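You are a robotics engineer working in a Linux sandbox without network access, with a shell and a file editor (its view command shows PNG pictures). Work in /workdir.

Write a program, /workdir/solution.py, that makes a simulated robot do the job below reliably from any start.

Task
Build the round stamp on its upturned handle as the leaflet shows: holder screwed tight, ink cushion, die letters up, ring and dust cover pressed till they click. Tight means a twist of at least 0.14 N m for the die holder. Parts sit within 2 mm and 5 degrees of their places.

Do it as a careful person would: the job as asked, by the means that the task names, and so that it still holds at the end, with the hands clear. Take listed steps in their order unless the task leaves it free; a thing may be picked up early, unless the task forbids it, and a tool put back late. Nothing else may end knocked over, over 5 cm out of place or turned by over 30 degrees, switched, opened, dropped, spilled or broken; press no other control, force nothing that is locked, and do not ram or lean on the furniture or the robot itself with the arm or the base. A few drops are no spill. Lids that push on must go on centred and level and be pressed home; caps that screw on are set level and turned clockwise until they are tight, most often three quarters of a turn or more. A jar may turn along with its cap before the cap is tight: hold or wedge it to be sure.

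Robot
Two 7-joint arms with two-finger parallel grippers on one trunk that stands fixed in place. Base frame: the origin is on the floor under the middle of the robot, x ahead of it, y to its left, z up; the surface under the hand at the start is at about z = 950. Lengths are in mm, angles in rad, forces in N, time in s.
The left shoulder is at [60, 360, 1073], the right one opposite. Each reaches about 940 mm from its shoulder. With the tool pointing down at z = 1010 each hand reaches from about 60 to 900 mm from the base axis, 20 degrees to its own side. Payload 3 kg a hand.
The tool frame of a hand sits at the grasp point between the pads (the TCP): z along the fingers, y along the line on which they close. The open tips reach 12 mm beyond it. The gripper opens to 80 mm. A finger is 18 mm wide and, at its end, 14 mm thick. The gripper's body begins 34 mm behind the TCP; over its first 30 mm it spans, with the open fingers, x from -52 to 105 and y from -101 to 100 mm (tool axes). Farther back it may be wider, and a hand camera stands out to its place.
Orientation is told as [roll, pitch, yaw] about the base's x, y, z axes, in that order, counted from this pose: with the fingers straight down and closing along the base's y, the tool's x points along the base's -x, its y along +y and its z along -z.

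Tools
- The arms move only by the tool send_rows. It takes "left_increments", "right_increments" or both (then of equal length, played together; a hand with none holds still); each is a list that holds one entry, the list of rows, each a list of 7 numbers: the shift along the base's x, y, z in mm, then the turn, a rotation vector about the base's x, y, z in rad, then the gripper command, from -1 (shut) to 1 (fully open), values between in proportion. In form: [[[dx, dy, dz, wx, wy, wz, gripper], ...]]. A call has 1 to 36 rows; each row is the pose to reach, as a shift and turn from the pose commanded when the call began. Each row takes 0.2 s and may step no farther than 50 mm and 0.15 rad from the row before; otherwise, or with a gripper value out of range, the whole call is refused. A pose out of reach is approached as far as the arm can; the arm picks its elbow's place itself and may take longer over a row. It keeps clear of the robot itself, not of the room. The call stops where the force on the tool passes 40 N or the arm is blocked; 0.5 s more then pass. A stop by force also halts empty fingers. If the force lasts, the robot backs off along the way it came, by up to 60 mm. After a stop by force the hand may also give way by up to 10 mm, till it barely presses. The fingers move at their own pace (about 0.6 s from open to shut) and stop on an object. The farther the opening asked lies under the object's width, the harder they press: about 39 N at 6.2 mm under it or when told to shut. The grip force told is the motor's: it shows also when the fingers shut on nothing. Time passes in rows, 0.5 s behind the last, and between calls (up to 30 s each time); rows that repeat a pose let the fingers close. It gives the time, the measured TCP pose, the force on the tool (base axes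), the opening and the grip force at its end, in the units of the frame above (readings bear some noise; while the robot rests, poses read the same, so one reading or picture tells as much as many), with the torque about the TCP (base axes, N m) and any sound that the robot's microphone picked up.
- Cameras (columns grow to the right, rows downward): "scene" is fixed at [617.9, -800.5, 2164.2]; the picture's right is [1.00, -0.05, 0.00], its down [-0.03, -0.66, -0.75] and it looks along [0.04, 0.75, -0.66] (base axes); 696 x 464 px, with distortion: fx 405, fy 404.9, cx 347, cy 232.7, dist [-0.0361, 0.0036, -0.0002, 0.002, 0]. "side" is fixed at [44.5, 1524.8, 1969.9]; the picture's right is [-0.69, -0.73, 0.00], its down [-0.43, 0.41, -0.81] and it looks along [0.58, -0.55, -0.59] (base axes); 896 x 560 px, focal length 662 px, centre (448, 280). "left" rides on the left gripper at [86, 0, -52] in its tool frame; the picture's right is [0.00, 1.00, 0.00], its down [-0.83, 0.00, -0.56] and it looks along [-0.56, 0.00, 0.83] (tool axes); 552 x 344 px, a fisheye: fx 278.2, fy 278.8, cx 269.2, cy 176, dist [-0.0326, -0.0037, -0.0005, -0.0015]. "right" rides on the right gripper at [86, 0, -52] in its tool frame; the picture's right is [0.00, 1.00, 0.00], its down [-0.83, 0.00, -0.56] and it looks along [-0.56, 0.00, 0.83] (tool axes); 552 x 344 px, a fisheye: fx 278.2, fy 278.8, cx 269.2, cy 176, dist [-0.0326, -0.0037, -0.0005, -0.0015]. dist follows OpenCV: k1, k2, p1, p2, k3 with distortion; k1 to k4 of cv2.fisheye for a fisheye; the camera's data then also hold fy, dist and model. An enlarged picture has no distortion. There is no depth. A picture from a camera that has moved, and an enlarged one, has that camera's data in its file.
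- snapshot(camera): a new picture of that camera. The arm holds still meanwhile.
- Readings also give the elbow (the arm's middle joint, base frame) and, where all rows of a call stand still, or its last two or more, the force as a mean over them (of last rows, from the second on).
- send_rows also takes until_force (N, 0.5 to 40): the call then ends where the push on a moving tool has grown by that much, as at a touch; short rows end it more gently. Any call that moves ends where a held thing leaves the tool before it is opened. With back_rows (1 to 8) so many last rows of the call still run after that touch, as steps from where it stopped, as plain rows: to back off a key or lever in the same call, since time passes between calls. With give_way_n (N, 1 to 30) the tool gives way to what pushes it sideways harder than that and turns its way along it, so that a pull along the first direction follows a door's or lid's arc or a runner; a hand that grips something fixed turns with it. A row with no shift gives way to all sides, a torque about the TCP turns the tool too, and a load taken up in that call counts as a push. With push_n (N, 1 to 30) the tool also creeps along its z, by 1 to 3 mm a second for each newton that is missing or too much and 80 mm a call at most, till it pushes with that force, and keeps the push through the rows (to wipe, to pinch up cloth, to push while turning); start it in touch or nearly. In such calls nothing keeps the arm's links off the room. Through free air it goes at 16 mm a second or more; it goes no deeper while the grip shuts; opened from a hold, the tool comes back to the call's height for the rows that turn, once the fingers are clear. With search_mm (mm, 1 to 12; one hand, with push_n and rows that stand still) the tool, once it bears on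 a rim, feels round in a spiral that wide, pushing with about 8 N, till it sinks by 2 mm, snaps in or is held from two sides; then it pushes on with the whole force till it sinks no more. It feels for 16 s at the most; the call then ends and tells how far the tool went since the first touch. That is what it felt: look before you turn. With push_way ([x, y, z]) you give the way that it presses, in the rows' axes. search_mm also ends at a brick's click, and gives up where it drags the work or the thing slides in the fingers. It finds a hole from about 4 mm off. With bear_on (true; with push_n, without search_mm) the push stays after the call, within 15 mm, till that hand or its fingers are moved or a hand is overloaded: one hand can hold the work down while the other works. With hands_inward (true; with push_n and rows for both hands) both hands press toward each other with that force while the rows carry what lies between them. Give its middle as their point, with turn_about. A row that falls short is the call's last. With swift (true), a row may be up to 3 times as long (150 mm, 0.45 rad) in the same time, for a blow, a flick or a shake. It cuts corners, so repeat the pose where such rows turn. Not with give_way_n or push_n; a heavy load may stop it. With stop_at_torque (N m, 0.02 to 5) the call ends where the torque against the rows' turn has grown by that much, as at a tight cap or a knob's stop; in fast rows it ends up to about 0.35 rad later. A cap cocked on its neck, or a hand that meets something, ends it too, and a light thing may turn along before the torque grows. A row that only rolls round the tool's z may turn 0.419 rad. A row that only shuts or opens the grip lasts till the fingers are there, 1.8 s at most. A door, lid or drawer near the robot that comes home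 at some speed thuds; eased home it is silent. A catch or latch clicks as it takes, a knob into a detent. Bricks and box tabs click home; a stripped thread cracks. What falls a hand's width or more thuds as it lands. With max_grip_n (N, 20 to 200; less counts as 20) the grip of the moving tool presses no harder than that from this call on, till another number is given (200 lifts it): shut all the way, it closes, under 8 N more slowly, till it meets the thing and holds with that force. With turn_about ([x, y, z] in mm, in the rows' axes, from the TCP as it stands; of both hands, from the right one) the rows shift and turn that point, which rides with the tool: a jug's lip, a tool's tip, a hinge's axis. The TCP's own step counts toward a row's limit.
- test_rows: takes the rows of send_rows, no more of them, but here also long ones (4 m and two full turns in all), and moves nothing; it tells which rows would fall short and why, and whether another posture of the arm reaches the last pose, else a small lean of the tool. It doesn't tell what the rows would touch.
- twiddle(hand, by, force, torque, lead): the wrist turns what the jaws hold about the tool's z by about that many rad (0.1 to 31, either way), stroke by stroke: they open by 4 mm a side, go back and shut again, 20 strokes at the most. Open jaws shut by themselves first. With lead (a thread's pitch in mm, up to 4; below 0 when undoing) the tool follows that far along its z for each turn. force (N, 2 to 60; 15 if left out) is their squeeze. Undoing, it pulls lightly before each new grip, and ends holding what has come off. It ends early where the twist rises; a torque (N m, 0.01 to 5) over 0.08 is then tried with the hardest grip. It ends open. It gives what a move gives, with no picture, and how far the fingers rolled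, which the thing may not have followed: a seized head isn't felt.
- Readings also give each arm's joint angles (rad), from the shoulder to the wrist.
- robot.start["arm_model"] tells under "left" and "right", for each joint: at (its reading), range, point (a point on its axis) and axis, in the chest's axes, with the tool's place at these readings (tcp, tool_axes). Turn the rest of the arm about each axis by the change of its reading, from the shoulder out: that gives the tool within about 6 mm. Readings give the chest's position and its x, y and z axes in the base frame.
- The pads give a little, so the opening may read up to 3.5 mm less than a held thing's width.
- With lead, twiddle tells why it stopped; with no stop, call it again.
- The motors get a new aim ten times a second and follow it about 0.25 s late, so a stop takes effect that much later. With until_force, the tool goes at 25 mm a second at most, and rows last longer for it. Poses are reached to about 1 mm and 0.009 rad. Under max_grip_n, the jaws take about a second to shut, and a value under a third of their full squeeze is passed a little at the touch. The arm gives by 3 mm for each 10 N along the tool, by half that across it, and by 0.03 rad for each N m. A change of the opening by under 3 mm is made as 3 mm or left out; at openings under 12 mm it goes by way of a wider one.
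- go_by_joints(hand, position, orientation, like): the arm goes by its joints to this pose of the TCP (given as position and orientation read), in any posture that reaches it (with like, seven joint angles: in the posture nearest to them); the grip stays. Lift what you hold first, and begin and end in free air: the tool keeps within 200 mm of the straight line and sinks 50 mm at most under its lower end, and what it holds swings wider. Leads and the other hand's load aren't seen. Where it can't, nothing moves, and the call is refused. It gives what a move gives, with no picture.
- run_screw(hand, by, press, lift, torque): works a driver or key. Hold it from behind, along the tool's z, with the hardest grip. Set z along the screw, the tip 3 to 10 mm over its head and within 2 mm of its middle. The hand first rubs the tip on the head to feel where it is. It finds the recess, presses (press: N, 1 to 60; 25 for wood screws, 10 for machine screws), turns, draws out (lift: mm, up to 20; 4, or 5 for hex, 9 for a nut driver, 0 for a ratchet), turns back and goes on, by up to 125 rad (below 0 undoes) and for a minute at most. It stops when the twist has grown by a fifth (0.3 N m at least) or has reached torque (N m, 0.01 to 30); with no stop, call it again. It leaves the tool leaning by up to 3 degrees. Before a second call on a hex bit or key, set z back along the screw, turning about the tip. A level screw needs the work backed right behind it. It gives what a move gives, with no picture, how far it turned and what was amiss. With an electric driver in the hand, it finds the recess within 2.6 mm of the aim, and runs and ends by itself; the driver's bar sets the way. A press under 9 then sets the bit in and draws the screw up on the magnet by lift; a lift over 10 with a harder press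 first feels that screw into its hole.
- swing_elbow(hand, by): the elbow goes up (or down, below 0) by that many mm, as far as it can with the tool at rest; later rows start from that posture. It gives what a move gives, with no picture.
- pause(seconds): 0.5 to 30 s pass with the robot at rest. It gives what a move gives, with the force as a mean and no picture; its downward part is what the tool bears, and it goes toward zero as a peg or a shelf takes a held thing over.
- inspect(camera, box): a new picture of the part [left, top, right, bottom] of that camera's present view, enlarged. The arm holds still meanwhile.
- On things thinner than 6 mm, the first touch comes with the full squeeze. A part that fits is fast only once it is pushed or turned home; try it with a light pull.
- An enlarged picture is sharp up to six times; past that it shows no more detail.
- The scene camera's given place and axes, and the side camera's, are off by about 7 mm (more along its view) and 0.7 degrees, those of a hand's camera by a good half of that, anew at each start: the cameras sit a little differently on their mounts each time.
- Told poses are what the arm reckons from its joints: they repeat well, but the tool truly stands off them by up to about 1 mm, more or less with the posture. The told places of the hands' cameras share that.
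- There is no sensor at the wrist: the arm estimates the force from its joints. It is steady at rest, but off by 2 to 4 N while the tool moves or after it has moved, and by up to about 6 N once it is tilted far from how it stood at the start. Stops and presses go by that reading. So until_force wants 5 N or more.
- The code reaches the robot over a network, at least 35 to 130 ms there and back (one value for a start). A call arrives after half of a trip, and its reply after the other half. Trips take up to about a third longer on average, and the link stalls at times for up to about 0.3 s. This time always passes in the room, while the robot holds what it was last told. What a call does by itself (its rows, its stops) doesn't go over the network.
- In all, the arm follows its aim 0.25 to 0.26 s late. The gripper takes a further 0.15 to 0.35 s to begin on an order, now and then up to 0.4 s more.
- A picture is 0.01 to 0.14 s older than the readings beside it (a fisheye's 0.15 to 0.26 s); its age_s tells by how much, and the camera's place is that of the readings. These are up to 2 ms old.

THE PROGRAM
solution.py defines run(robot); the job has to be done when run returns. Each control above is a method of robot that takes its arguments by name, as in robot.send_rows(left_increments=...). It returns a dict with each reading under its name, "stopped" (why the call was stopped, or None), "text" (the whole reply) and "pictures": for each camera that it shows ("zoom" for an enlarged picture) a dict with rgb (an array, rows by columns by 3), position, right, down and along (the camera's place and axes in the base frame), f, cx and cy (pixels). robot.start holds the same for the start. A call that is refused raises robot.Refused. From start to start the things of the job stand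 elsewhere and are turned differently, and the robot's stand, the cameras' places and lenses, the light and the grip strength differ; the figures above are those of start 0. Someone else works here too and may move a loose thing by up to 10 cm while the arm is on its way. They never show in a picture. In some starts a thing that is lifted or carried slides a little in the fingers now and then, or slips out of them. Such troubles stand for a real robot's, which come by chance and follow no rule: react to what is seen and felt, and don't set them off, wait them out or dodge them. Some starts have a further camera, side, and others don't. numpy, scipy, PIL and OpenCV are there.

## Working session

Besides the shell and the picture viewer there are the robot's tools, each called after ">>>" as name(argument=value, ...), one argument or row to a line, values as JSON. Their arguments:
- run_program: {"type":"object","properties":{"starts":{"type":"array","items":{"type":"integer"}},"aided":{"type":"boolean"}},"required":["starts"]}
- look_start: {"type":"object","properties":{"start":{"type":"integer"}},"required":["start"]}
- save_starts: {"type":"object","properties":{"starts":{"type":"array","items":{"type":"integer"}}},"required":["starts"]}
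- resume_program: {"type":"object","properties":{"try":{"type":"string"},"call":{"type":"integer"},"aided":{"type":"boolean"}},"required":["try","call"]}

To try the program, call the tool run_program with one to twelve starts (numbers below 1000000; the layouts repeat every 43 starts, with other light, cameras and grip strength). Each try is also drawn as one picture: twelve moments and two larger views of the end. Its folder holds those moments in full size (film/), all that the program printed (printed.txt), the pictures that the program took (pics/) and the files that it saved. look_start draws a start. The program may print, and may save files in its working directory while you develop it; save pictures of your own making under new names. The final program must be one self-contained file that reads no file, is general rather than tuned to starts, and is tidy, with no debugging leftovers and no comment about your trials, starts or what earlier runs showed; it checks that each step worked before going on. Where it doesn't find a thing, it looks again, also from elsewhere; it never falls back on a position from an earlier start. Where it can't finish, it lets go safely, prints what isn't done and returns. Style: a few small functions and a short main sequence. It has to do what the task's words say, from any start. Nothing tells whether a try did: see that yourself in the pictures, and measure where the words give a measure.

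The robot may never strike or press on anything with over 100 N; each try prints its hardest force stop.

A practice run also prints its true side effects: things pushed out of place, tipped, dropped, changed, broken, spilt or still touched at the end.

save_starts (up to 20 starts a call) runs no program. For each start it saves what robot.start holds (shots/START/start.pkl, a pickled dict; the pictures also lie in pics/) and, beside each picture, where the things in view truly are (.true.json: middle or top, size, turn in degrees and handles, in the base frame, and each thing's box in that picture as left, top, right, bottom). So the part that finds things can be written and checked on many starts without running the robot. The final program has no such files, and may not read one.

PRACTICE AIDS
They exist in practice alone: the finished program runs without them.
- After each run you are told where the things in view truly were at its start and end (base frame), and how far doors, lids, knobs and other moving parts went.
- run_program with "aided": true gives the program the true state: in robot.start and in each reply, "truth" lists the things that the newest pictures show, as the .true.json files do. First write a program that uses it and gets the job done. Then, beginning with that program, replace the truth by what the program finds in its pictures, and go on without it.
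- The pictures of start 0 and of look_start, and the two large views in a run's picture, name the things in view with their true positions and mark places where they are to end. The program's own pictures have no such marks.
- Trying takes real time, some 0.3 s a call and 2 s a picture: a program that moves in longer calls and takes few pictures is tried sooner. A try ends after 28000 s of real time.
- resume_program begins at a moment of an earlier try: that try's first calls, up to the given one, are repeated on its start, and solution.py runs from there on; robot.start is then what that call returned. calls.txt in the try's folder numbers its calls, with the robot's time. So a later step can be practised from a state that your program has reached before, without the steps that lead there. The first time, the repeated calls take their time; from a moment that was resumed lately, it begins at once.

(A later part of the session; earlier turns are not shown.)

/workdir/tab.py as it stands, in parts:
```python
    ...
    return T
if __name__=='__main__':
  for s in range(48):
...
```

>>> run_program(
  starts=[2],
  aided=true,
)

```text
start 2: the program ran to its end; ended at 121 s after 77 calls; force stops 3, the hardest at 63 N; side effects: gel pen was pushed out of place; gel pen was pushed out of place; gel pen was pushed out of place; gel pen was pushed out of place; picture: runs/007_start2/film.png
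truly, at the start (base frame, mm): stamp handle middle [582.0, 164.0, 982.0], turned -113.0 degrees; ink cushion middle [581.0, -91.0, 973.0], turned -90.0 degrees; rubber die middle [581.0, -171.0, 974.0], turned -90.0 degrees; die holder middle [616.0, 19.0, 971.0], turned 124.0 degrees; retaining ring middle [708.0, -3.0, 966.0], turned 18.0 degrees; dust cover middle [687.0, -130.0, 968.0], turned 142.0 degrees; round stamp leaflet middle [693.0, 520.0, 1083.0], turned -92.0 degrees; invoice book middle [478.0, 250.0, 954.0], turned -90.0 degrees; order book middle [478.0, 450.0, 954.0], turned -90.0 degrees; ink pad middle [470.0, -180.0, 957.0], turned -90.0 degrees; copia fiel stamp middle [458.0, -50.0, 980.0], turned -90.0 degrees; stamp parts board middle [621.0, -91.0, 960.0], turned -90.0 degrees; red jar lid middle [916.0, 234.0, 1124.0], turned -90.0 degrees; highlighter middle [887.0, 224.0, 1051.0], turned 19.0 degrees; highlighter middle [895.0, 256.0, 1038.0], turned -48.0 degrees; highlighter middle [886.0, 235.0, 1012.0], turned 178.0 degrees
truly, at the end (base frame, mm): stamp handle middle [582.0, 164.0, 982.0], turned -113.0 degrees; ink cushion middle [549.0, -95.0, 973.0], turned -91.0 degrees; rubber die middle [556.0, -166.0, 974.0], turned -84.0 degrees; die holder middle [588.0, 14.0, 971.0], turned 122.0 degrees; retaining ring middle [701.0, -11.0, 962.0], turned 23.0 degrees; dust cover middle [650.0, -140.0, 968.0], turned 139.0 degrees; ballpoint pen middle [935.0, -135.0, 1048.0], turned -139.0 degrees; ballpoint pen middle [929.0, -121.0, 1042.0], turned -172.0 degrees; ballpoint pen middle [931.0, -106.0, 1045.0], turned 155.0 degrees; pink counter display middle [923.0, -262.0, 1092.0], turned -97.0 degrees; ballpoint pen middle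 [948.0, -143.0, 1045.0], turned -106.0 degrees; ballpoint pen middle [941.0, -94.0, 1048.0], turned 123.0 degrees; ballpoint pen middle [963.0, -143.0, 1048.0], turned -74.0 degrees; tape dispenser roll middle [793.0, -293.0, 1022.0], turned to 2.0 degrees (shut 0.0, open 360.0); ballpoint pen middle [955.0, -90.0, 1042.0], turned 90.0 degrees; ballpoint pen middle [976.0, -135.0, 1045.0], turned -41.0 degrees
truly, parts that move: tape dispenser roll turns from 0 (shut) to 360 (open) degrees: 0 at the start, 0 to 2 on the way, 2 at the end
die holder t=31.1 p=[605.1, -37.7, 990.1] o=[-0.346, 0.042, -1.475] F=[0.0, -0.1, 1.3] T=[-0.18, 0.17, 0.38] w=0.0 ff=22.5 stop=None []
ink cushion t=57.1 p=[597.8, -42.2, 1051.5] o=[-0.148, 0.208, -1.426] F=[-0.3, -0.1, 0.5] T=[-0.24, 0.11, 0.37] w=0.0 ff=20.3 stop=None ['stops so far: 1, the hardest at 58 N']
rubber die t=81.9 p=[579.0, -132.5, 1064.6] o=[0.028, 0.181, -1.436] F=[0.4, 0.5, 0.1] T=[-0.11, 0.09, 0.28] w=0.0 ff=21.8 stop=None ['stops so far: 2, the hardest at 63 N']
dust cover t=103.7 p=[633.0, -151.7, 988.9] o=[0.112, 0.089, -1.559] F=[3.0, -1.1, 20.5] T=[0.02, 0.03, 0.26] w=0.0 ff=23.1 stop=None ['stops so far: 3, the hardest at 63 N']
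```

```bash
cd /workdir; cat runs/007_start2/calls.txt | head -30; python3 -c "
import pickle,glob
for f in sorted(glob.glob('runs/007_start2/*.pkl'))[:9]:
    z=pickle.load(open(f,'rb')); l=z['last']; print(f,l['right_position'],l['right_orientation'],l['right_joint angles'],z['f'],z['rgb'].shape); print(l['text'][-330:])
"
```

```text
1 2.7 s send_rows
2 4.7 s send_rows
3 4.7 s inspect
4 5.9 s send_rows
5 6.0 s inspect
6 8.6 s send_rows
7 8.6 s inspect
8 11.0 s send_rows
9 11.1 s inspect
10 18.0 s send_rows
11 18.1 s inspect
12 18.9 s send_rows
13 18.9 s inspect
14 20.7 s send_rows
15 20.8 s inspect
16 21.9 s send_rows
17 25.9 s send_rows
18 27.4 s send_rows
19 29.1 s send_rows
20 31.1 s send_rows
21 32.5 s send_rows
22 32.5 s inspect
23 33.3 s send_rows
24 34.2 s send_rows
25 34.2 s inspect
26 35.0 s send_rows
27 35.1 s inspect
28 36.5 s send_rows
29 40.2 s send_rows
30 41.4 s send_rows
runs/007_start2/001_cal.pkl [581.3, -171.5, 1053.9] [0.0, 0.0, 0.0] [0.248, 0.037, 0.099, 2.07, -0.005, 1.037, 0.351] 1312.4 (552, 552, 3)
 80.0
right_finger_force: 0.0
right_joint angles: [0.248, 0.037, 0.099, 2.07, -0.005, 1.037, 0.351]
right_elbow: [149.1, -329.0, 1385.9]
right joints allow a turn about the tool's z of: [1.571, -3.84]
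chest position: [0.2, 0.0, 1072.9]
chest axes: [[1.0, 0.0, 0.0], [0.0, 1.0, 0.0], [0.0, 0.0, 1.0]]
head pan, tilt: [0.044, 0.675]
runs/007_start2/002_cal.pkl [580.9, -171.5, 1124.4] [0.0, 0.0, 0.0] [0.246, -0.016, 0.101, 1.948, 0.002, 1.21, 0.347] 1564.3 (552, 552, 3)
 80.0
right_finger_force: 0.2
right_joint angles: [0.246, -0.016, 0.101, 1.948, 0.002, 1.21, 0.347]
right_elbow: [132.9, -333.1, 1390.0]
right joints allow a turn about the tool's z of: [1.571, -3.84]
chest position: [0.1, 0.0, 1072.9]
chest axes: [[1.0, 0.0, 0.0], [0.0, 1.0, 0.0], [0.0, 0.0, 1.0]]
head pan, tilt: [0.044, 0.675]
runs/007_start2/003_cal.pkl [581.2, -171.4, 1063.9] [0.0, 0.004, 1.202] [0.241, 0.028, 0.108, 2.053, -0.007, 1.063, -0.852] 1384.6 (552, 552, 3)
.0
right_finger_force: 0.1
right_joint angles: [0.241, 0.028, 0.108, 2.053, -0.007, 1.063, -0.852]
right_elbow: [145.9, -330.1, 1387.1]
right joints allow a turn about the tool's z of: [2.793, -2.793]
chest position: [0.1, 0.0, 1072.9]
chest axes: [[1.0, 0.0, 0.0], [0.0, 1.0, 0.0], [0.0, 0.0, 1.0]]
head pan, tilt: [0.044, 0.675]
runs/007_start2/004_cal.pkl [580.9, -170.9, 1094.5] [0.0, 0.004, 2.201] [0.232, 0.003, 0.117, 2.004, -0.003, 1.134, -1.85] 1597.4 (552, 552, 3)
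80.0
right_finger_force: 0.0
right_joint angles: [0.232, 0.003, 0.117, 2.004, -0.003, 1.134, -1.85]
right_elbow: [138.1, -332.0, 1389.0]
right joints allow a turn about the tool's z of: [3.84, -1.745]
chest position: [0.1, 0.0, 1072.9]
chest axes: [[1.0, 0.0, 0.0], [0.0, 1.0, 0.0], [0.0, 0.0, 1.0]]
head pan, tilt: [0.044, 0.675]
runs/007_start2/005_cal.pkl [580.9, -171.4, 1067.5] [0.0, 0.003, -1.47] [-0.752, 1.681, 2.084, 1.929, -1.491, 2.086, -3.644] 1393.0 (552, 552, 3)
, approached as far as the arm can: row 20 (row 20: joint 7 at its end (1 is at the shoulder); short by 0.0 mm and 0.07 rad)
right joints allow a turn about the tool's z of: [5.76, 0.0]
chest position: [0.1, -0.1, 1072.9]
chest axes: [[1.0, 0.0001, 0.0], [-0.0001, 1.0, 0.0001], [0.0, -0.0001, 1.0]]
head pan, tilt: [0.044, 0.675]
runs/007_start2/006_cal.pkl [581.4, -172.2, 1069.0] [0.0, 0.003, -1.471] [-0.724, 1.724, 2.119, 1.927, -1.527, 2.135, -3.641] 1406.9 (552, 552, 3)
 reach, approached as far as the arm can: row 1 (row 1: joint 2, 7 at its end (1 is at the shoulder); short by 1.0 mm and 0.122 rad)
right joints allow a turn about the tool's z of: [5.76, 0.0]
chest position: [0.2, 0.0, 1072.9]
chest axes: [[1.0, 0.0, -0.0001], [0.0, 1.0, 0.0], [0.0001, 0.0, 1.0]]
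head pan, tilt: [0.044, 0.675]
runs/007_start2/007_cal.pkl [581.2, -171.4, 1048.5] [-0.7, 0.065, -1.492] [-0.511, 1.581, 1.953, 1.312, -0.995, 2.351, -3.643] 1055.5 (552, 552, 3)
ce: 0.0
right_joint angles: [-0.511, 1.581, 1.953, 1.312, -0.995, 2.351, -3.643]
right_elbow: [372.9, -448.0, 1100.1]
right joints allow a turn about the tool's z of: [6.283, 0.0]
chest position: [0.2, 0.1, 1072.9]
chest axes: [[1.0, -0.0001, -0.0001], [0.0001, 1.0, -0.0001], [0.0001, 0.0001, 1.0]]
head pan, tilt: [0.044, 0.675]
runs/007_start2/008_die_holder_hand.pkl [605.1, -39.6, 1126.8] [-0.347, 0.044, -1.476] [-0.112, 1.555, 2.265, 1.121, -1.501, 2.365, -3.643] 672.1 (552, 552, 3)
er_force: 23.0
right_joint angles: [-0.112, 1.555, 2.265, 1.121, -1.501, 2.365, -3.643]
right_elbow: [380.2, -332.1, 1131.1]
right joints allow a turn about the tool's z of: [5.76, 0.0]
chest position: [0.1, -0.3, 1072.9]
chest axes: [[1.0, -0.0001, 0.0], [0.0001, 1.0, 0.0003], [0.0, -0.0003, 1.0]]
head pan, tilt: [0.044, 0.675]
runs/007_start2/009_die_holder_side.pkl [604.1, -28.2, 1124.5] [-0.356, 0.037, -1.475] [-0.068, 1.56, 2.285, 1.084, -1.536, 2.379, -3.644] 1584.0 (552, 552, 3)
ach, approached as far as the arm can: row 1 (row 1: joint 7 at its end (1 is at the shoulder); short by 23.0 mm and 0.0 rad)
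right joints allow a turn about the tool's z of: [5.76, 0.0]
chest position: [0.0, 0.1, 1072.9]
chest axes: [[1.0, 0.0, 0.0001], [0.0, 1.0, -0.0001], [-0.0001, 0.0001, 1.0]]
head pan, tilt: [0.044, 0.675]
```

View /workdir/runs/007_start2/film.png

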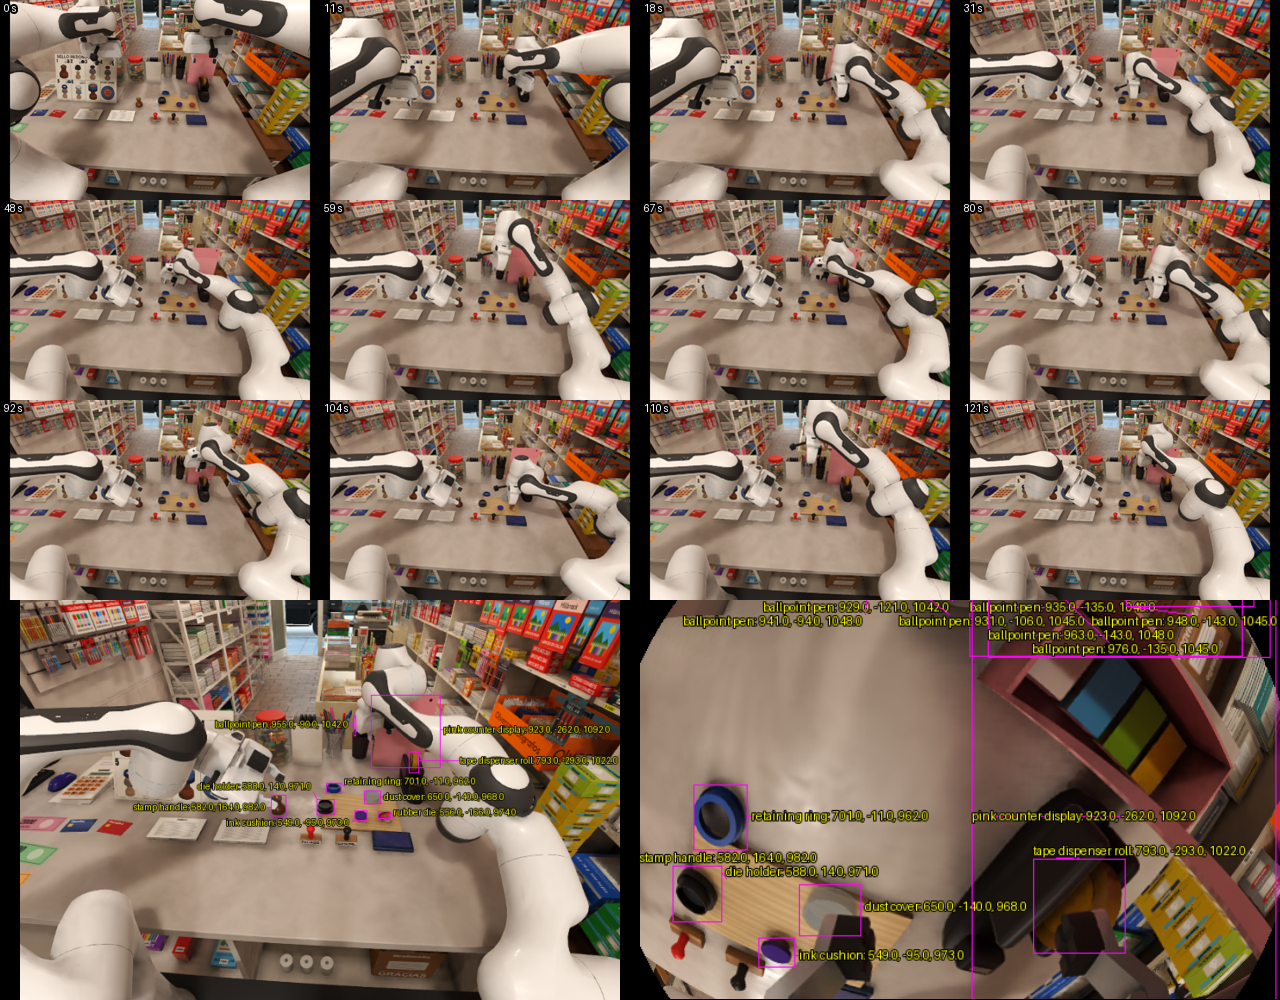

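```bash
cd /workdir; cat > dev/base.py <<'E'
import numpy as np, cv2, os, pickle, time
from scipy.spatial.transform import Rotation as Rot
R0=np.diag([-1.,1.,-1.])
def split(R):
    """tilt rotvec (horizontal) and yaw in (-2.0, 4.28)"""
    up=-R[:,2]; ax=np.cross([0,0,1.],up); s=np.linalg.norm(ax)
    t=ax/s*np.arctan2(s,up[2]) if s>1e-9 else np.zeros(3)
    M=Rot.from_rotvec(-t).as_matrix()@R@R0
    return t,np.arctan2(M[1,0],M[0,0])
def join(t,yaw): return Rot.from_rotvec(t).as_matrix()@Rot.from_rotvec([0,0,yaw]).as_matrix()@R0
class Rig:
    def __init__(s,robot):
        s.r=robot; s.last=robot.start; s.truth={}; s.n=0
        s.note(robot.start)
        s.g={h:(1.0 if s.last[h+'_finger_force']<5 else -1) for h in('left','right')}
    def note(s,rep):
        if 'left_position' in rep: s.last=rep
        tr=rep.get('truth')
        if tr:
            for t in tr: s.truth[t['name']]=t
        return rep
    def pose(s,h):
        return np.array(s.last[h+'_position'],float), Rot.from_euler('xyz',s.last[h+'_orientation']).as_matrix()@R0
    def move(s,h,p=None,R=None,g=None,step=45,astep=0.13,hold=0,check=True,fine=False,**kw):
        p0,Ra=s.pose(h)
        p=p0 if p is None else np.array(p,float); R=Ra if R is None else R
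        if g is not None: s.g[h]=g
        (t0,y0),(t1,y1)=split(Ra),split(R); d=p-p0
        n=max(1,int(np.ceil(max(np.linalg.norm(d)/step,np.hypot(np.linalg.norm(t1-t0),y1-y0)/astep))))
        if abs(y1-y0)>2.6:
            s.move(h,(p0+p)/2,join((t0+t1)/2,(y0+y1)/2),step=step,astep=astep); return s.move(h,p,R,step=step,astep=astep,hold=hold,fine=fine)
        rows=[[*(d*f),*Rot.from_matrix(join(t0+(t1-t0)*f,y0+(y1-y0)*f)@Ra.T).as_rotvec(),s.g[h]] for f in np.arange(1,n+1)/n]
        rows+= [rows[-1]]*hold
        rep=s.rows(h,rows,**kw)
        if check and not kw:
            q,Q=s.pose(h)
            if np.linalg.norm(q-p)>8 or Rot.from_matrix(Q@R.T).magnitude()>0.06: raise RuntimeError('short '+rep['text'])
        if fine: rep=s.move(h,p,R,hold=1)
        return rep
    def rows(s,h,rows,**kw):
        return s.note(s.r.send_rows(**{h+'_increments':[[[float(x) for x in r] for r in rows]]},**kw))
    def cam(s,h):
        p,R=s.pose(h)
        return dict(f=278.2,fy=278.8,cx=269.2,cy=176.,dist=[-0.0326,-0.0037,-0.0005,-0.0015],model='fisheye',position=p+R@[86,0,-52],right=R@[0,1,0],down=R@[-.8275,0,-.5615],along=R@[-.5615,0,.8275])
    def save(s,z,h,name):
        z=dict(z); z['pose']=s.pose(h); z['hand']=h; z['last']={k:v for k,v in s.last.items() if k not in('pictures',)}; z['truth']=dict(s.truth)
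        s.n+=1
        name=f'{s.n:03d}_{name}'.replace(' ','_')
        pickle.dump(z,open(name+'.pkl','wb')); cv2.imwrite(name+'.png',z['rgb'][...,::-1])
        return z
    def snap(s,h,name):
        return s.save(s.note(s.r.snapshot(camera=h))['pictures'][h],h,name)
    def look(s,h,pt,rad,name):
        c=s.cam(h)
        u,v=project(c,pt); half=max(46,278*rad/np.linalg.norm(np.array(pt)-c['position']))
        rep=s.note(s.r.inspect(camera=h,box=[max(0,int(u-half)),max(0,int(v-half)),min(552,int(u+half)),min(344,int(v+half))]))
        return s.save(rep['pictures']['zoom'],h,name)
    def brief(s,rep,h):
        extra=[l for l in rep['text'].split('\n') if not l.startswith(('left_','right_','chest','head','t:','left joints','right joints'))]
        return f"t={rep['t']} p={rep[h+'_position']} o={rep[h+'_orientation']} F={rep[h+'_ft_force']} T={rep[h+'_torque']} w={rep[h+'_grip_width']} ff={rep[h+'_finger_force']} stop={rep['stopped']} {extra}"
def project(c,P):
    d=np.array(P,float)-c['position']; x,y,z=d@c['right'],d@c['down'],d@c['along']
    if c.get('model')=='fisheye':
        r=np.hypot(x,y); th=np.arctan2(r,z); k=c['dist']
        t=th*(1+k[0]*th**2+k[1]*th**4+k[2]*th**6+k[3]*th**8)
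        return c['cx']+c['f']*t*x/r, c['cy']+c['fy']*t*y/r
    return c['cx']+c['f']*x/z,c['cy']+c.get('fy',c['f'])*y/z
def ori(yaw=0,pitch=0,roll=0):
    return Rot.from_euler('xyz',[roll,pitch,yaw]).as_matrix()@R0
E
cat > solution.py <<'E'
import sys; sys.path.insert(0,'/workdir/dev')
from base import *
def run(robot):
    g=Rig(robot)
    T={k:np.array(v['centre']) for k,v in g.truth.items()}
    g.move('left',[300,330,1200],ori())
    c=T['rubber die']
    for yaw,pitch,dz in [(0,0,80),(0,0,150),(1.2,0,110),(2.2,0,120),(-1.0,0,110),(0,-0.35,120),(0,0.35,110)]:
        g.move('right',c+[0,0,dz],ori(yaw,pitch),hold=1)
        g.look('right',c,32,'cal')
    g.move('right',c+[0,0,150],ori())
    g.move('left',[400,120,1172],ori(-np.pi/2,-0.98))
    spot=np.array([400,0,1130.])
    for n,dz,yaw in [('die holder',13,0),('ink cushion',12,0),('rubber die',10,0),('dust cover',10,1.2),('stamp handle',32,0)]:
        g.move('right',T[n]+[0,0,150],ori(yaw))
        g.move('right',T[n]+[0,0,dz],g=0.7,step=25)
        print(n,g.brief(g.move('right',g=-1,hold=2),'right'))
        g.move('right',T[n]+[0,0,150])
        g.look('right',g.pose('right')[0]-[0,0,dz],36,n+'_hand')
        g.move('right',[500,-100,1150],ori(np.pi/2))
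        g.move('right',spot+[0,0,dz],hold=1)
        g.look('left',spot,36,n+'_side')
        g.move('right',spot+[0,0,dz+100],hold=1)
        g.look('left',spot+[0,0,100],36,n+'_under')
        g.move('right',[500,-100,1200])
        if n=='stamp handle':
            g.move('right',[330,-100,1100]); g.move('right',[330,-100,982+dz+.5],step=20);g.move('right',g=0.7,hold=1);g.move('right',[330,-100,1100]);g.look('right',[330,-100,990],50,'end'); break
        g.move('right',T[n]+[0,0,150],ori(yaw))
        g.move('right',T[n]+[0,0,dz+0.5],step=25)
        g.move('right',g=0.7,hold=1)
        g.move('right',T[n]+[0,0,150])
E
```

```text
(no output)
```

>>> run_program(
  starts=[2],
  aided=true,
)

```text
start 2: the program crashed; ended at 59 s after 35 calls; force stops 0; side effects: rs holder is still touched; picture: runs/008_start2/film.png
truly, at the start (base frame, mm): stamp handle middle [582.0, 164.0, 982.0], turned -113.0 degrees; ink cushion middle [581.0, -91.0, 973.0], turned -90.0 degrees; rubber die middle [581.0, -171.0, 974.0], turned -90.0 degrees; die holder middle [616.0, 19.0, 971.0], turned 124.0 degrees; retaining ring middle [708.0, -3.0, 966.0], turned 18.0 degrees; dust cover middle [687.0, -130.0, 968.0], turned 142.0 degrees; round stamp leaflet middle [693.0, 520.0, 1083.0], turned -92.0 degrees; invoice book middle [478.0, 250.0, 954.0], turned -90.0 degrees; order book middle [478.0, 450.0, 954.0], turned -90.0 degrees; ink pad middle [470.0, -180.0, 957.0], turned -90.0 degrees; copia fiel stamp middle [458.0, -50.0, 980.0], turned -90.0 degrees; stamp parts board middle [621.0, -91.0, 960.0], turned -90.0 degrees; red jar lid middle [916.0, 234.0, 1124.0], turned -90.0 degrees; highlighter middle [887.0, 224.0, 1051.0], turned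 19.0 degrees; highlighter middle [895.0, 256.0, 1038.0], turned -48.0 degrees; highlighter middle [886.0, 235.0, 1012.0], turned 178.0 degrees
truly, at the end (base frame, mm): stamp handle middle [582.0, 164.0, 982.0], turned -113.0 degrees; ink cushion middle [583.0, -90.0, 973.0], turned -90.0 degrees; rubber die middle [581.0, -171.0, 974.0], turned -90.0 degrees; die holder middle [583.0, -90.0, 989.0], turned 123.0 degrees; retaining ring middle [708.0, -3.0, 966.0], turned 18.0 degrees; dust cover middle [687.0, -130.0, 968.0], turned 142.0 degrees; stamp parts board middle [621.0, -91.0, 960.0], turned -90.0 degrees; copia fiel stamp middle [458.0, -50.0, 980.0], turned -90.0 degrees; ink pad middle [470.0, -180.0, 957.0], turned -90.0 degrees; pagado stamp middle [458.0, 50.0, 980.0], turned -90.0 degrees; tape dispenser middle [745.0, -271.0, 989.0], turned -94.0 degrees; invoice book middle [478.0, 250.0, 954.0], turned -90.0 degrees; tape dispenser roll middle [790.0, -274.0, 1022.0], turned to 0.0 degrees (shut 0.0, open 360.0); eraser middle [907.0, -198.0, 963.0], turned -90.0 degrees; gel pen middle [918.0, -29.0, 1054.0], turned -159.0 degrees; gel pen middle [916.0, -12.0, 1057.0], turned 173.0 degrees
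truly, parts that move: tape dispenser roll turns from 0 (shut) to 360 (open) degrees: 0 at the start, 0 to 0 on the way, 0 at the end
die holder t=34.6 p=[615.7, 20.6, 983.5] o=[0.002, -0.002, 0.0] F=[0.4, 0.5, 0.9] T=[-0.07, 0.04, 0.31] w=42.6 ff=28.7 stop=None []
Traceback (most recent call last):
  File "solution.py", line 16, in run
    g.move('right',T[n]+[0,0,dz],g=0.7,step=25)
    ~~~~~~^^^^^^^^^^^^^^^^^^^^^^^^^^^^^^^^^^^^^
  File "/workdir/dev/base.py", line 37, in move
    if np.linalg.norm(q-p)>8 or Rot.from_matrix(Q@R.T).magnitude()>0.06: raise RuntimeError('short '+rep['text'])
                                                                         ^^^^^^^^^^^^^^^^^^^^^^^^^^^^^^^^^^^^^^^^
RuntimeError: short t: 59.3
left_position: [398.1, 119.7, 1172.7]
left_orientation: [0.004, -0.981, -1.569]
left_ft_force: [0.1, 1.8, -0.8]
left_torque: [-0.29, 0.08, -0.21]
left_grip_width: 80.0
left_finger_force: 0.1
left_joint angles: [0.955, -0.768, -0.522, 2.662, 0.716, 0.787, -1.517]
left_elbow: [-3.1, 521.0, 1350.0]
right_position: [582.8, -89.6, 1001.5]
right_orientation: [0.002, -0.011, -0.002]
right_ft_force: [-2.3, -1.5, 32.9]
right_torque: [-0.26, 0.13, 0.34]
right_grip_width: 8.4
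right_finger_force: 0.0
right_joint angles: [0.325, 0.192, 0.159, 2.012, -0.042, 0.93, 0.506]
right_elbow: [189.1, -303.1, 1368.2]
right joints allow a turn about the tool's z of: [1.571, -4.189]
chest position: [-0.7, 0.1, 1073.1]
chest axes: [[1.0, 0.0, 0.0007], [0.0, 1.0, -0.0001], [-0.0007, 0.0001, 1.0]]
head pan, tilt: [0.044, 0.675]
```

```bash
cd /workdir; cat runs/008_start2/calls.txt | tail -20; ls runs/008_start2; python3 -c "
import pickle,glob
for f in sorted(glob.glob('runs/008_start2/*.pkl')):
    z=pickle.load(open(f,'rb')); l=z['last']; print(f,l['right_position'],l['right_orientation'],l['right_grip_width'],l['right_finger_force'],z['f'],z['truth']['die holder']['centre'])
import cv2,numpy as np
ims=[cv2.rotate(cv2.imread(f),cv2.ROTATE_180) for f in sorted(glob.glob('runs/008_start2/0*.png'))[-3:]]
cv2.imwrite('pics/a.png',np.hstack(ims))
"
```

```text
16 22.5 s inspect
17 23.7 s send_rows
18 28.2 s send_rows
19 30.5 s send_rows
20 33.0 s send_rows
21 34.6 s send_rows
22 36.0 s send_rows
23 36.1 s inspect
24 39.2 s send_rows
25 40.8 s send_rows
26 40.9 s inspect
27 42.2 s send_rows
28 42.3 s inspect
29 43.7 s send_rows
30 46.8 s send_rows
31 48.6 s send_rows
32 54.4 s send_rows
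33 55.7 s send_rows
34 56.9 s send_rows
35 59.3 s send_rows
001_cal.pkl
001_cal.png
002_cal.pkl
002_cal.png
003_cal.pkl
003_cal.png
004_cal.pkl
004_cal.png
005_cal.pkl
005_cal.png
006_cal.pkl
006_cal.png
007_cal.pkl
007_cal.png
008_die_holder_hand.pkl
008_die_holder_hand.png
009_die_holder_side.pkl
009_die_holder_side.png
010_die_holder_under.pkl
010_die_holder_under.png
calls.txt
film
film.png
pics
printed.txt
solution.py
runs/008_start2/001_cal.pkl [581.0, -171.2, 1053.9] [0.0, 0.002, 0.0] 80.0 0.0 1312.4 [616.0, 19.0, 971.0]
runs/008_start2/002_cal.pkl [581.2, -171.0, 1124.1] [0.0, 0.0, 0.0] 80.0 0.2 1564.3 [616.0, 19.0, 971.0]
runs/008_start2/003_cal.pkl [581.0, -171.0, 1083.8] [0.0, 0.002, 1.195] 80.0 0.1 1516.2 [616.0, 19.0, 971.0]
runs/008_start2/004_cal.pkl [581.0, -170.9, 1094.5] [0.0, 0.002, 2.208] 80.0 0.0 1586.2 [616.0, 19.0, 971.0]
runs/008_start2/005_cal.pkl [581.1, -170.6, 1083.3] [0.003, 0.002, -1.0] 80.0 0.0 1520.2 [616.0, 19.0, 971.0]
runs/008_start2/006_cal.pkl [580.8, -171.3, 1094.9] [-0.003, -0.349, 0.008] 80.0 0.1 1254.2 [616.0, 19.0, 971.0]
runs/008_start2/007_cal.pkl [581.4, -171.5, 1083.9] [-0.002, 0.349, -0.007] 80.0 0.0 1617.9 [616.0, 19.0, 971.0]
runs/008_start2/008_die_holder_hand.pkl [616.1, 19.3, 1115.1] [0.004, -0.005, 0.0] 0.0 23.0 678.2 [616.0, 16.0, 971.0]
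runs/008_start2/009_die_holder_side.pkl [399.2, 0.6, 1142.5] [-0.004, 0.0, 1.569] 0.0 22.5 1579.6 [616.0, 16.0, 971.0]
runs/008_start2/010_die_holder_under.pkl [400.5, -0.5, 1242.8] [-0.004, 0.0, 1.569] 0.0 23.4 1292.9 [616.0, 16.0, 971.0]
```

View /workdir/pics/a.png

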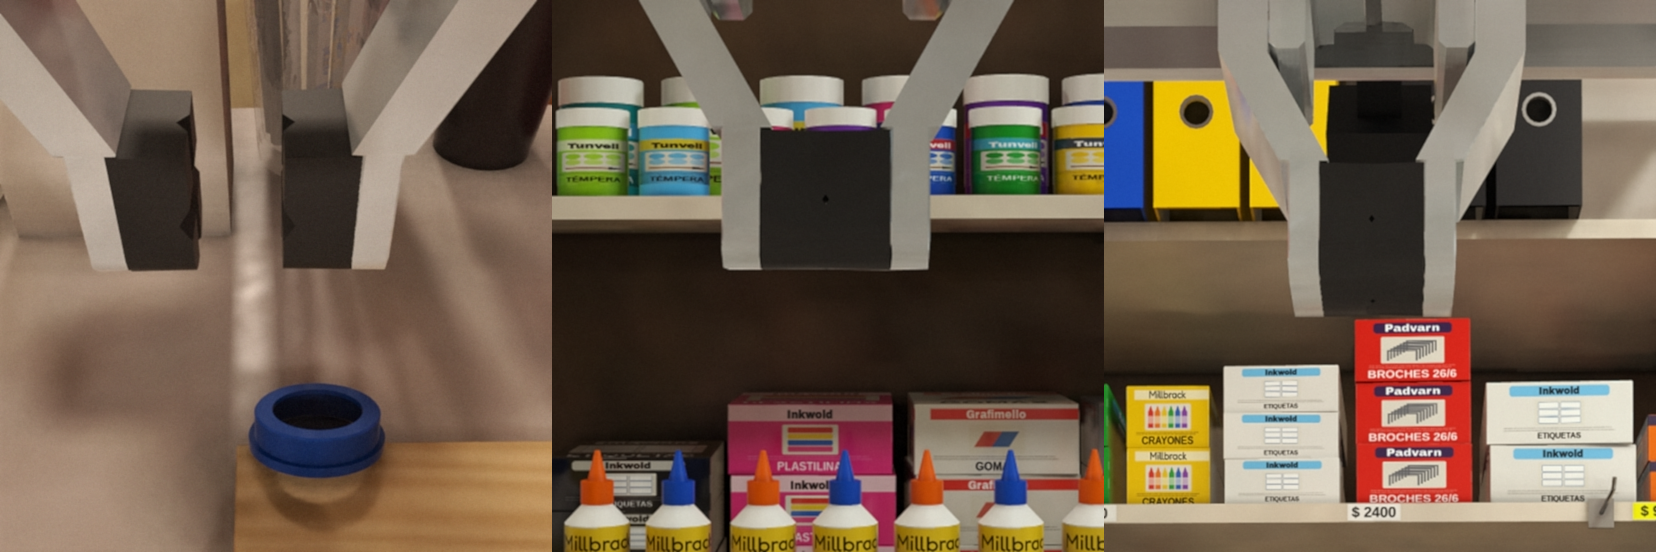

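View /workdir/runs/008_start2/film.png

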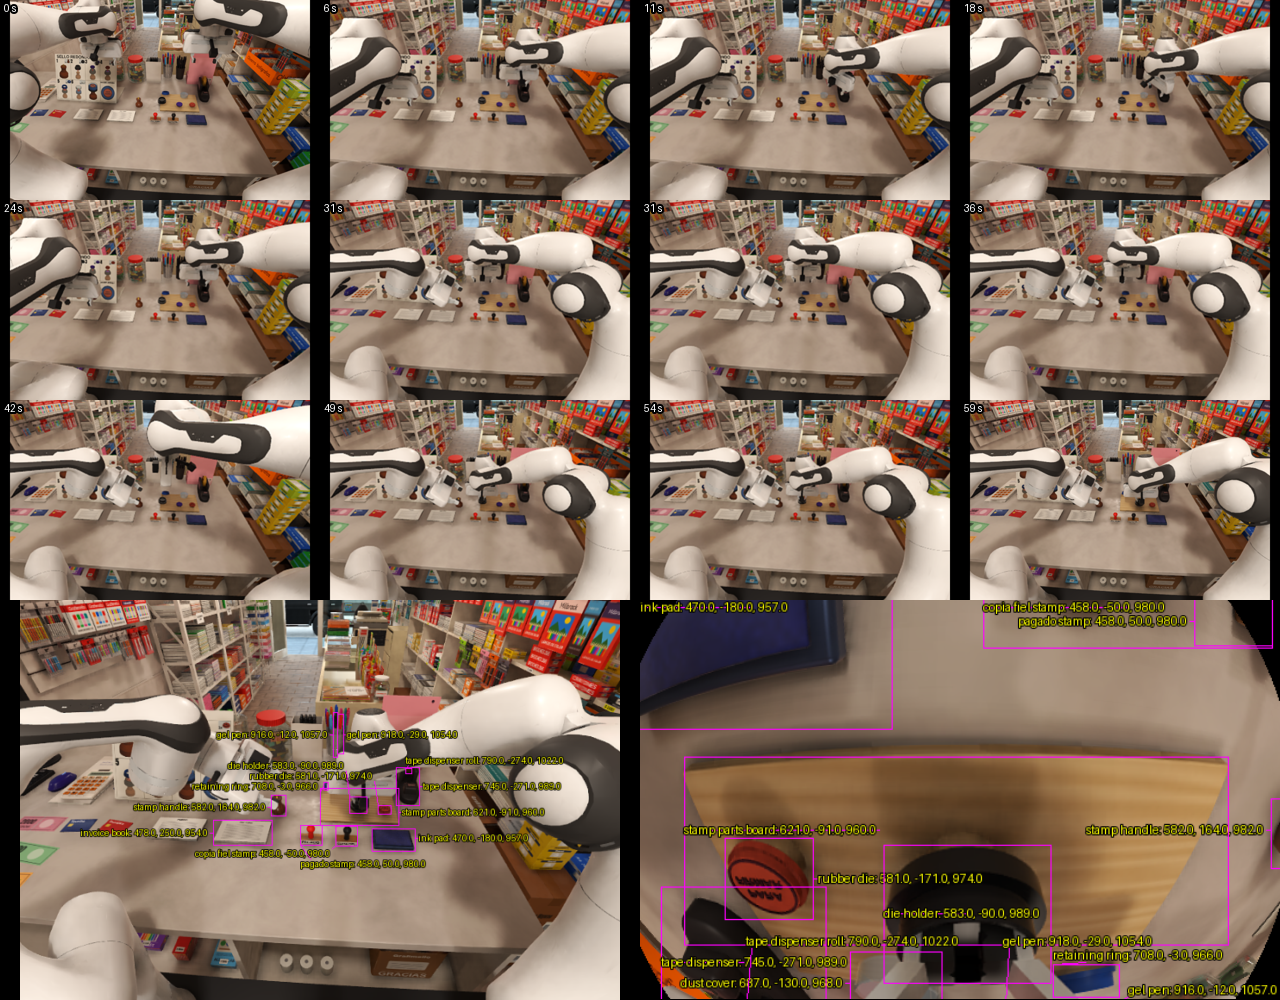

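```bash
cd /workdir; cat > solution.py <<'E'
import sys; sys.path.insert(0,'/workdir/dev')
from base import *
def run(robot):
    g=Rig(robot)
    T={k:np.array(v['centre']) for k,v in g.truth.items()}
    g.move('left',[300,330,1200],ori())
    c=T['rubber die']
    g.move('right',c+[0,0,150],ori())
    g.move('left',[400,120,1172],ori(-np.pi/2,-0.98))
    spot=np.array([400,0,1130.])
    for n,dz,yaw in [('die holder',13,0),('ink cushion',12,0),('rubber die',10,0),('dust cover',10,1.2),('stamp handle',32,0)]:
        g.move('right',T[n]+[0,0,150],ori(yaw))
        g.move('right',T[n]+[0,0,dz],g=0.7,step=25)
        for k in range(3):
            print(n,g.brief(g.move('right',g=-1,hold=4),'right'))
            g.look('right',g.pose('right')[0]-[0,0,dz],36,n+'_grip')
            rep=g.move('right',T[n]+[0,0,dz+40],step=8,check=False,hold=2)
            print('  lift',g.brief(rep,'right'))
            if rep['right_grip_width']>15: break
            g.move('right',g=0.7,hold=3); g.move('right',T[n]+[0,0,dz],step=25)
        g.move('right',T[n]+[0,0,150],hold=2)
        g.look('right',g.pose('right')[0]-[0,0,dz],36,n+'_hand')
        g.move('right',[500,-100,1150],ori(np.pi/2))
        g.move('right',spot+[0,0,dz],hold=2)
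        g.look('left',spot,36,n+'_side')
        rep=g.move('right',spot+[0,0,dz+100],hold=2)
        print('  up',g.brief(rep,'right'))
        assert rep['right_grip_width']>15
        g.look('left',spot+[0,0,100],36,n+'_under')
        g.move('right',[500,-100,1200])
        if n=='stamp handle':
            g.move('right',[330,-100,1100]); g.move('right',[330,-100,982+dz+.5],step=20);g.move('right',g=0.7,hold=3);g.move('right',[330,-100,1100],hold=2);g.look('right',[330,-100,990],50,'end'); break
        g.move('right',T[n]+[0,0,150],ori(yaw))
        g.move('right',T[n]+[0,0,dz+0.5],step=25)
        g.move('right',g=0.7,hold=3)
        g.move('right',T[n]+[0,0,150])
E
```

```text
(no output)
```

>>> run_program(
  starts=[45],
  aided=true,
)

```text
start 45: the program crashed; ended at 18 s after 11 calls; force stops 0; side effects: none; picture: runs/009_start45/film.png
truly, at the start (base frame, mm): stamp handle middle [582.0, 164.0, 982.0], turned -113.0 degrees; ink cushion middle [581.0, -91.0, 973.0], turned -90.0 degrees; rubber die middle [581.0, -171.0, 974.0], turned -90.0 degrees; die holder middle [616.0, 19.0, 971.0], turned 124.0 degrees; retaining ring middle [708.0, -3.0, 966.0], turned 18.0 degrees; dust cover middle [687.0, -130.0, 968.0], turned 142.0 degrees; tape dispenser roll middle [790.0, -274.0, 1022.0], turned to 0.0 degrees (shut 0.0, open 360.0); invoice book middle [478.0, 250.0, 954.0], turned -90.0 degrees; tape dispenser middle [745.0, -271.0, 989.0], turned -94.0 degrees; ink pad middle [470.0, -180.0, 957.0], turned -90.0 degrees; stamp parts board middle [621.0, -91.0, 960.0], turned -90.0 degrees; order book middle [478.0, 450.0, 954.0], turned -90.0 degrees; pink counter display middle [904.0, -261.0, 1092.0],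 turned -90.0 degrees; copia fiel stamp middle [458.0, -50.0, 980.0], turned -90.0 degrees; pagado stamp middle [458.0, 50.0, 980.0], turned -90.0 degrees; round stamp leaflet middle [693.0, 520.0, 1083.0], turned -92.0 degrees
truly, at the end (base frame, mm): stamp handle middle [582.0, 164.0, 982.0], turned -113.0 degrees; ink cushion middle [581.0, -91.0, 973.0], turned -90.0 degrees; rubber die middle [581.0, -171.0, 974.0], turned -90.0 degrees; die holder middle [571.0, -30.0, 971.0], turned 168.0 degrees; retaining ring middle [708.0, -3.0, 966.0], turned 18.0 degrees; dust cover middle [687.0, -130.0, 968.0], turned 142.0 degrees; copia fiel stamp middle [458.0, -50.0, 980.0], turned -90.0 degrees; stamp parts board middle [621.0, -91.0, 960.0], turned -90.0 degrees; pagado stamp middle [458.0, 50.0, 980.0], turned -90.0 degrees; ink pad middle [470.0, -180.0, 957.0], turned -90.0 degrees; invoice book middle [478.0, 250.0, 954.0], turned -90.0 degrees; tape dispenser middle [745.0, -271.0, 989.0], turned -94.0 degrees; tape dispenser roll middle [790.0, -274.0, 1022.0], turned to 0.0 degrees (shut 0.0, open 360.0); gel pen middle [916.0, -12.0, 1057.0], turned 173.0 degrees; gel pen middle [918.0, -29.0, 1054.0], turned -159.0 degrees; gel pen middle [922.0, 4.0, 1051.0], turned 145.0 degrees
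truly, parts that move: tape dispenser roll turns from 0 (shut) to 360 (open) degrees: 0 at the start, 0 to 0 on the way, 0 at the end
die holder t=12.0 p=[615.3, 18.9, 983.5] o=[-0.002, 0.002, 0.0] F=[-2.3, 0.1, 0.4] T=[0.03, -0.12, -0.02] w=42.7 ff=30.9 stop=None []
  lift t=14.3 p=[616.6, 19.6, 1024.2] o=[-0.002, 0.002, 0.0] F=[-0.4, -0.4, 0.1] T=[0.14, -0.05, 0.04] w=42.7 ff=31.1 stop=None []
Traceback (most recent call last):
  File "solution.py", line 23, in run
    g.move('right',[500,-100,1150],ori(np.pi/2))
    ~~~~~~^^^^^^^^^^^^^^^^^^^^^^^^^^^^^^^^^^^^^^
  File "/workdir/dev/base.py", line 37, in move
    if np.linalg.norm(q-p)>8 or Rot.from_matrix(Q@R.T).magnitude()>0.06: raise RuntimeError('short '+rep['text'])
                                                                         ^^^^^^^^^^^^^^^^^^^^^^^^^^^^^^^^^^^^^^^^
RuntimeError: short t: 17.8
left_position: [399.9, 119.7, 1171.8]
left_orientation: [0.002, -0.979, -1.573]
left_ft_force: [-0.2, 1.6, -0.2]
left_torque: [-0.1, -0.01, 0.09]
left_grip_width: 79.9
left_finger_force: 0.1
left_joint angles: [0.955, -0.759, -0.525, 2.655, 0.717, 0.794, -1.524]
left_elbow: [-1.9, 519.0, 1351.0]
right_position: [554.9, -43.6, 1137.0]
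right_orientation: [0.0, -0.005, 0.831]
right_ft_force: [-1.5, -0.6, 0.4]
right_torque: [0.09, -0.01, 0.08]
right_grip_width: 0.0
right_finger_force: 23.0
right_joint angles: [0.267, 0.084, 0.314, 1.801, -0.026, 1.257, -0.244]
right_elbow: [154.0, -308.1, 1380.8]
right joints allow a turn about the tool's z of: [2.269, -3.316]
chest position: [0.2, 0.0, 1073.0]
chest axes: [[1.0, 0.0001, 0.0], [-0.0001, 1.0, 0.0], [0.0, 0.0, 1.0]]
heard: thud
stopped in row 7 (right hand): the held thing left the tool; the commanded pose is now the measured one
```

```bash
cd /workdir; cat > dev/mont.py <<'E'
import sys,glob,cv2,numpy as np
def mont(files,out='/workdir/pics/a.png',cols=3,size=552,rot=True):
    ims=[]
    for f in files:
        im=cv2.imread(f) if isinstance(f,str) else f
        if rot: im=cv2.rotate(im,cv2.ROTATE_180)
        k=size/max(im.shape[:2]); im=cv2.resize(im,None,fx=k,fy=k,interpolation=cv2.INTER_AREA if k<1 else cv2.INTER_CUBIC)
        if isinstance(f,str): cv2.putText(im,'/'.join(f.split('/')[-2:])[:-4][-44:],(4,16),0,0.5,(0,255,255),1)
        ims.append(im)
    H=max(i.shape[0] for i in ims)
    ims=[cv2.copyMakeBorder(i,0,H-i.shape[0],0,size-i.shape[1],0) for i in ims]
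    cols=min(cols,len(ims))
    while len(ims)%cols: ims.append(np.zeros_like(ims[0]))
    cv2.imwrite(out,np.vstack([np.hstack(ims[i:i+cols]) for i in range(0,len(ims),cols)]))
if __name__=='__main__':
    mont(sys.argv[3:],cols=int(sys.argv[1]),size=int(sys.argv[2]))
E
python3 dev/mont.py 3 700 runs/009_start45/0*.png
```

```text
(no output)
```

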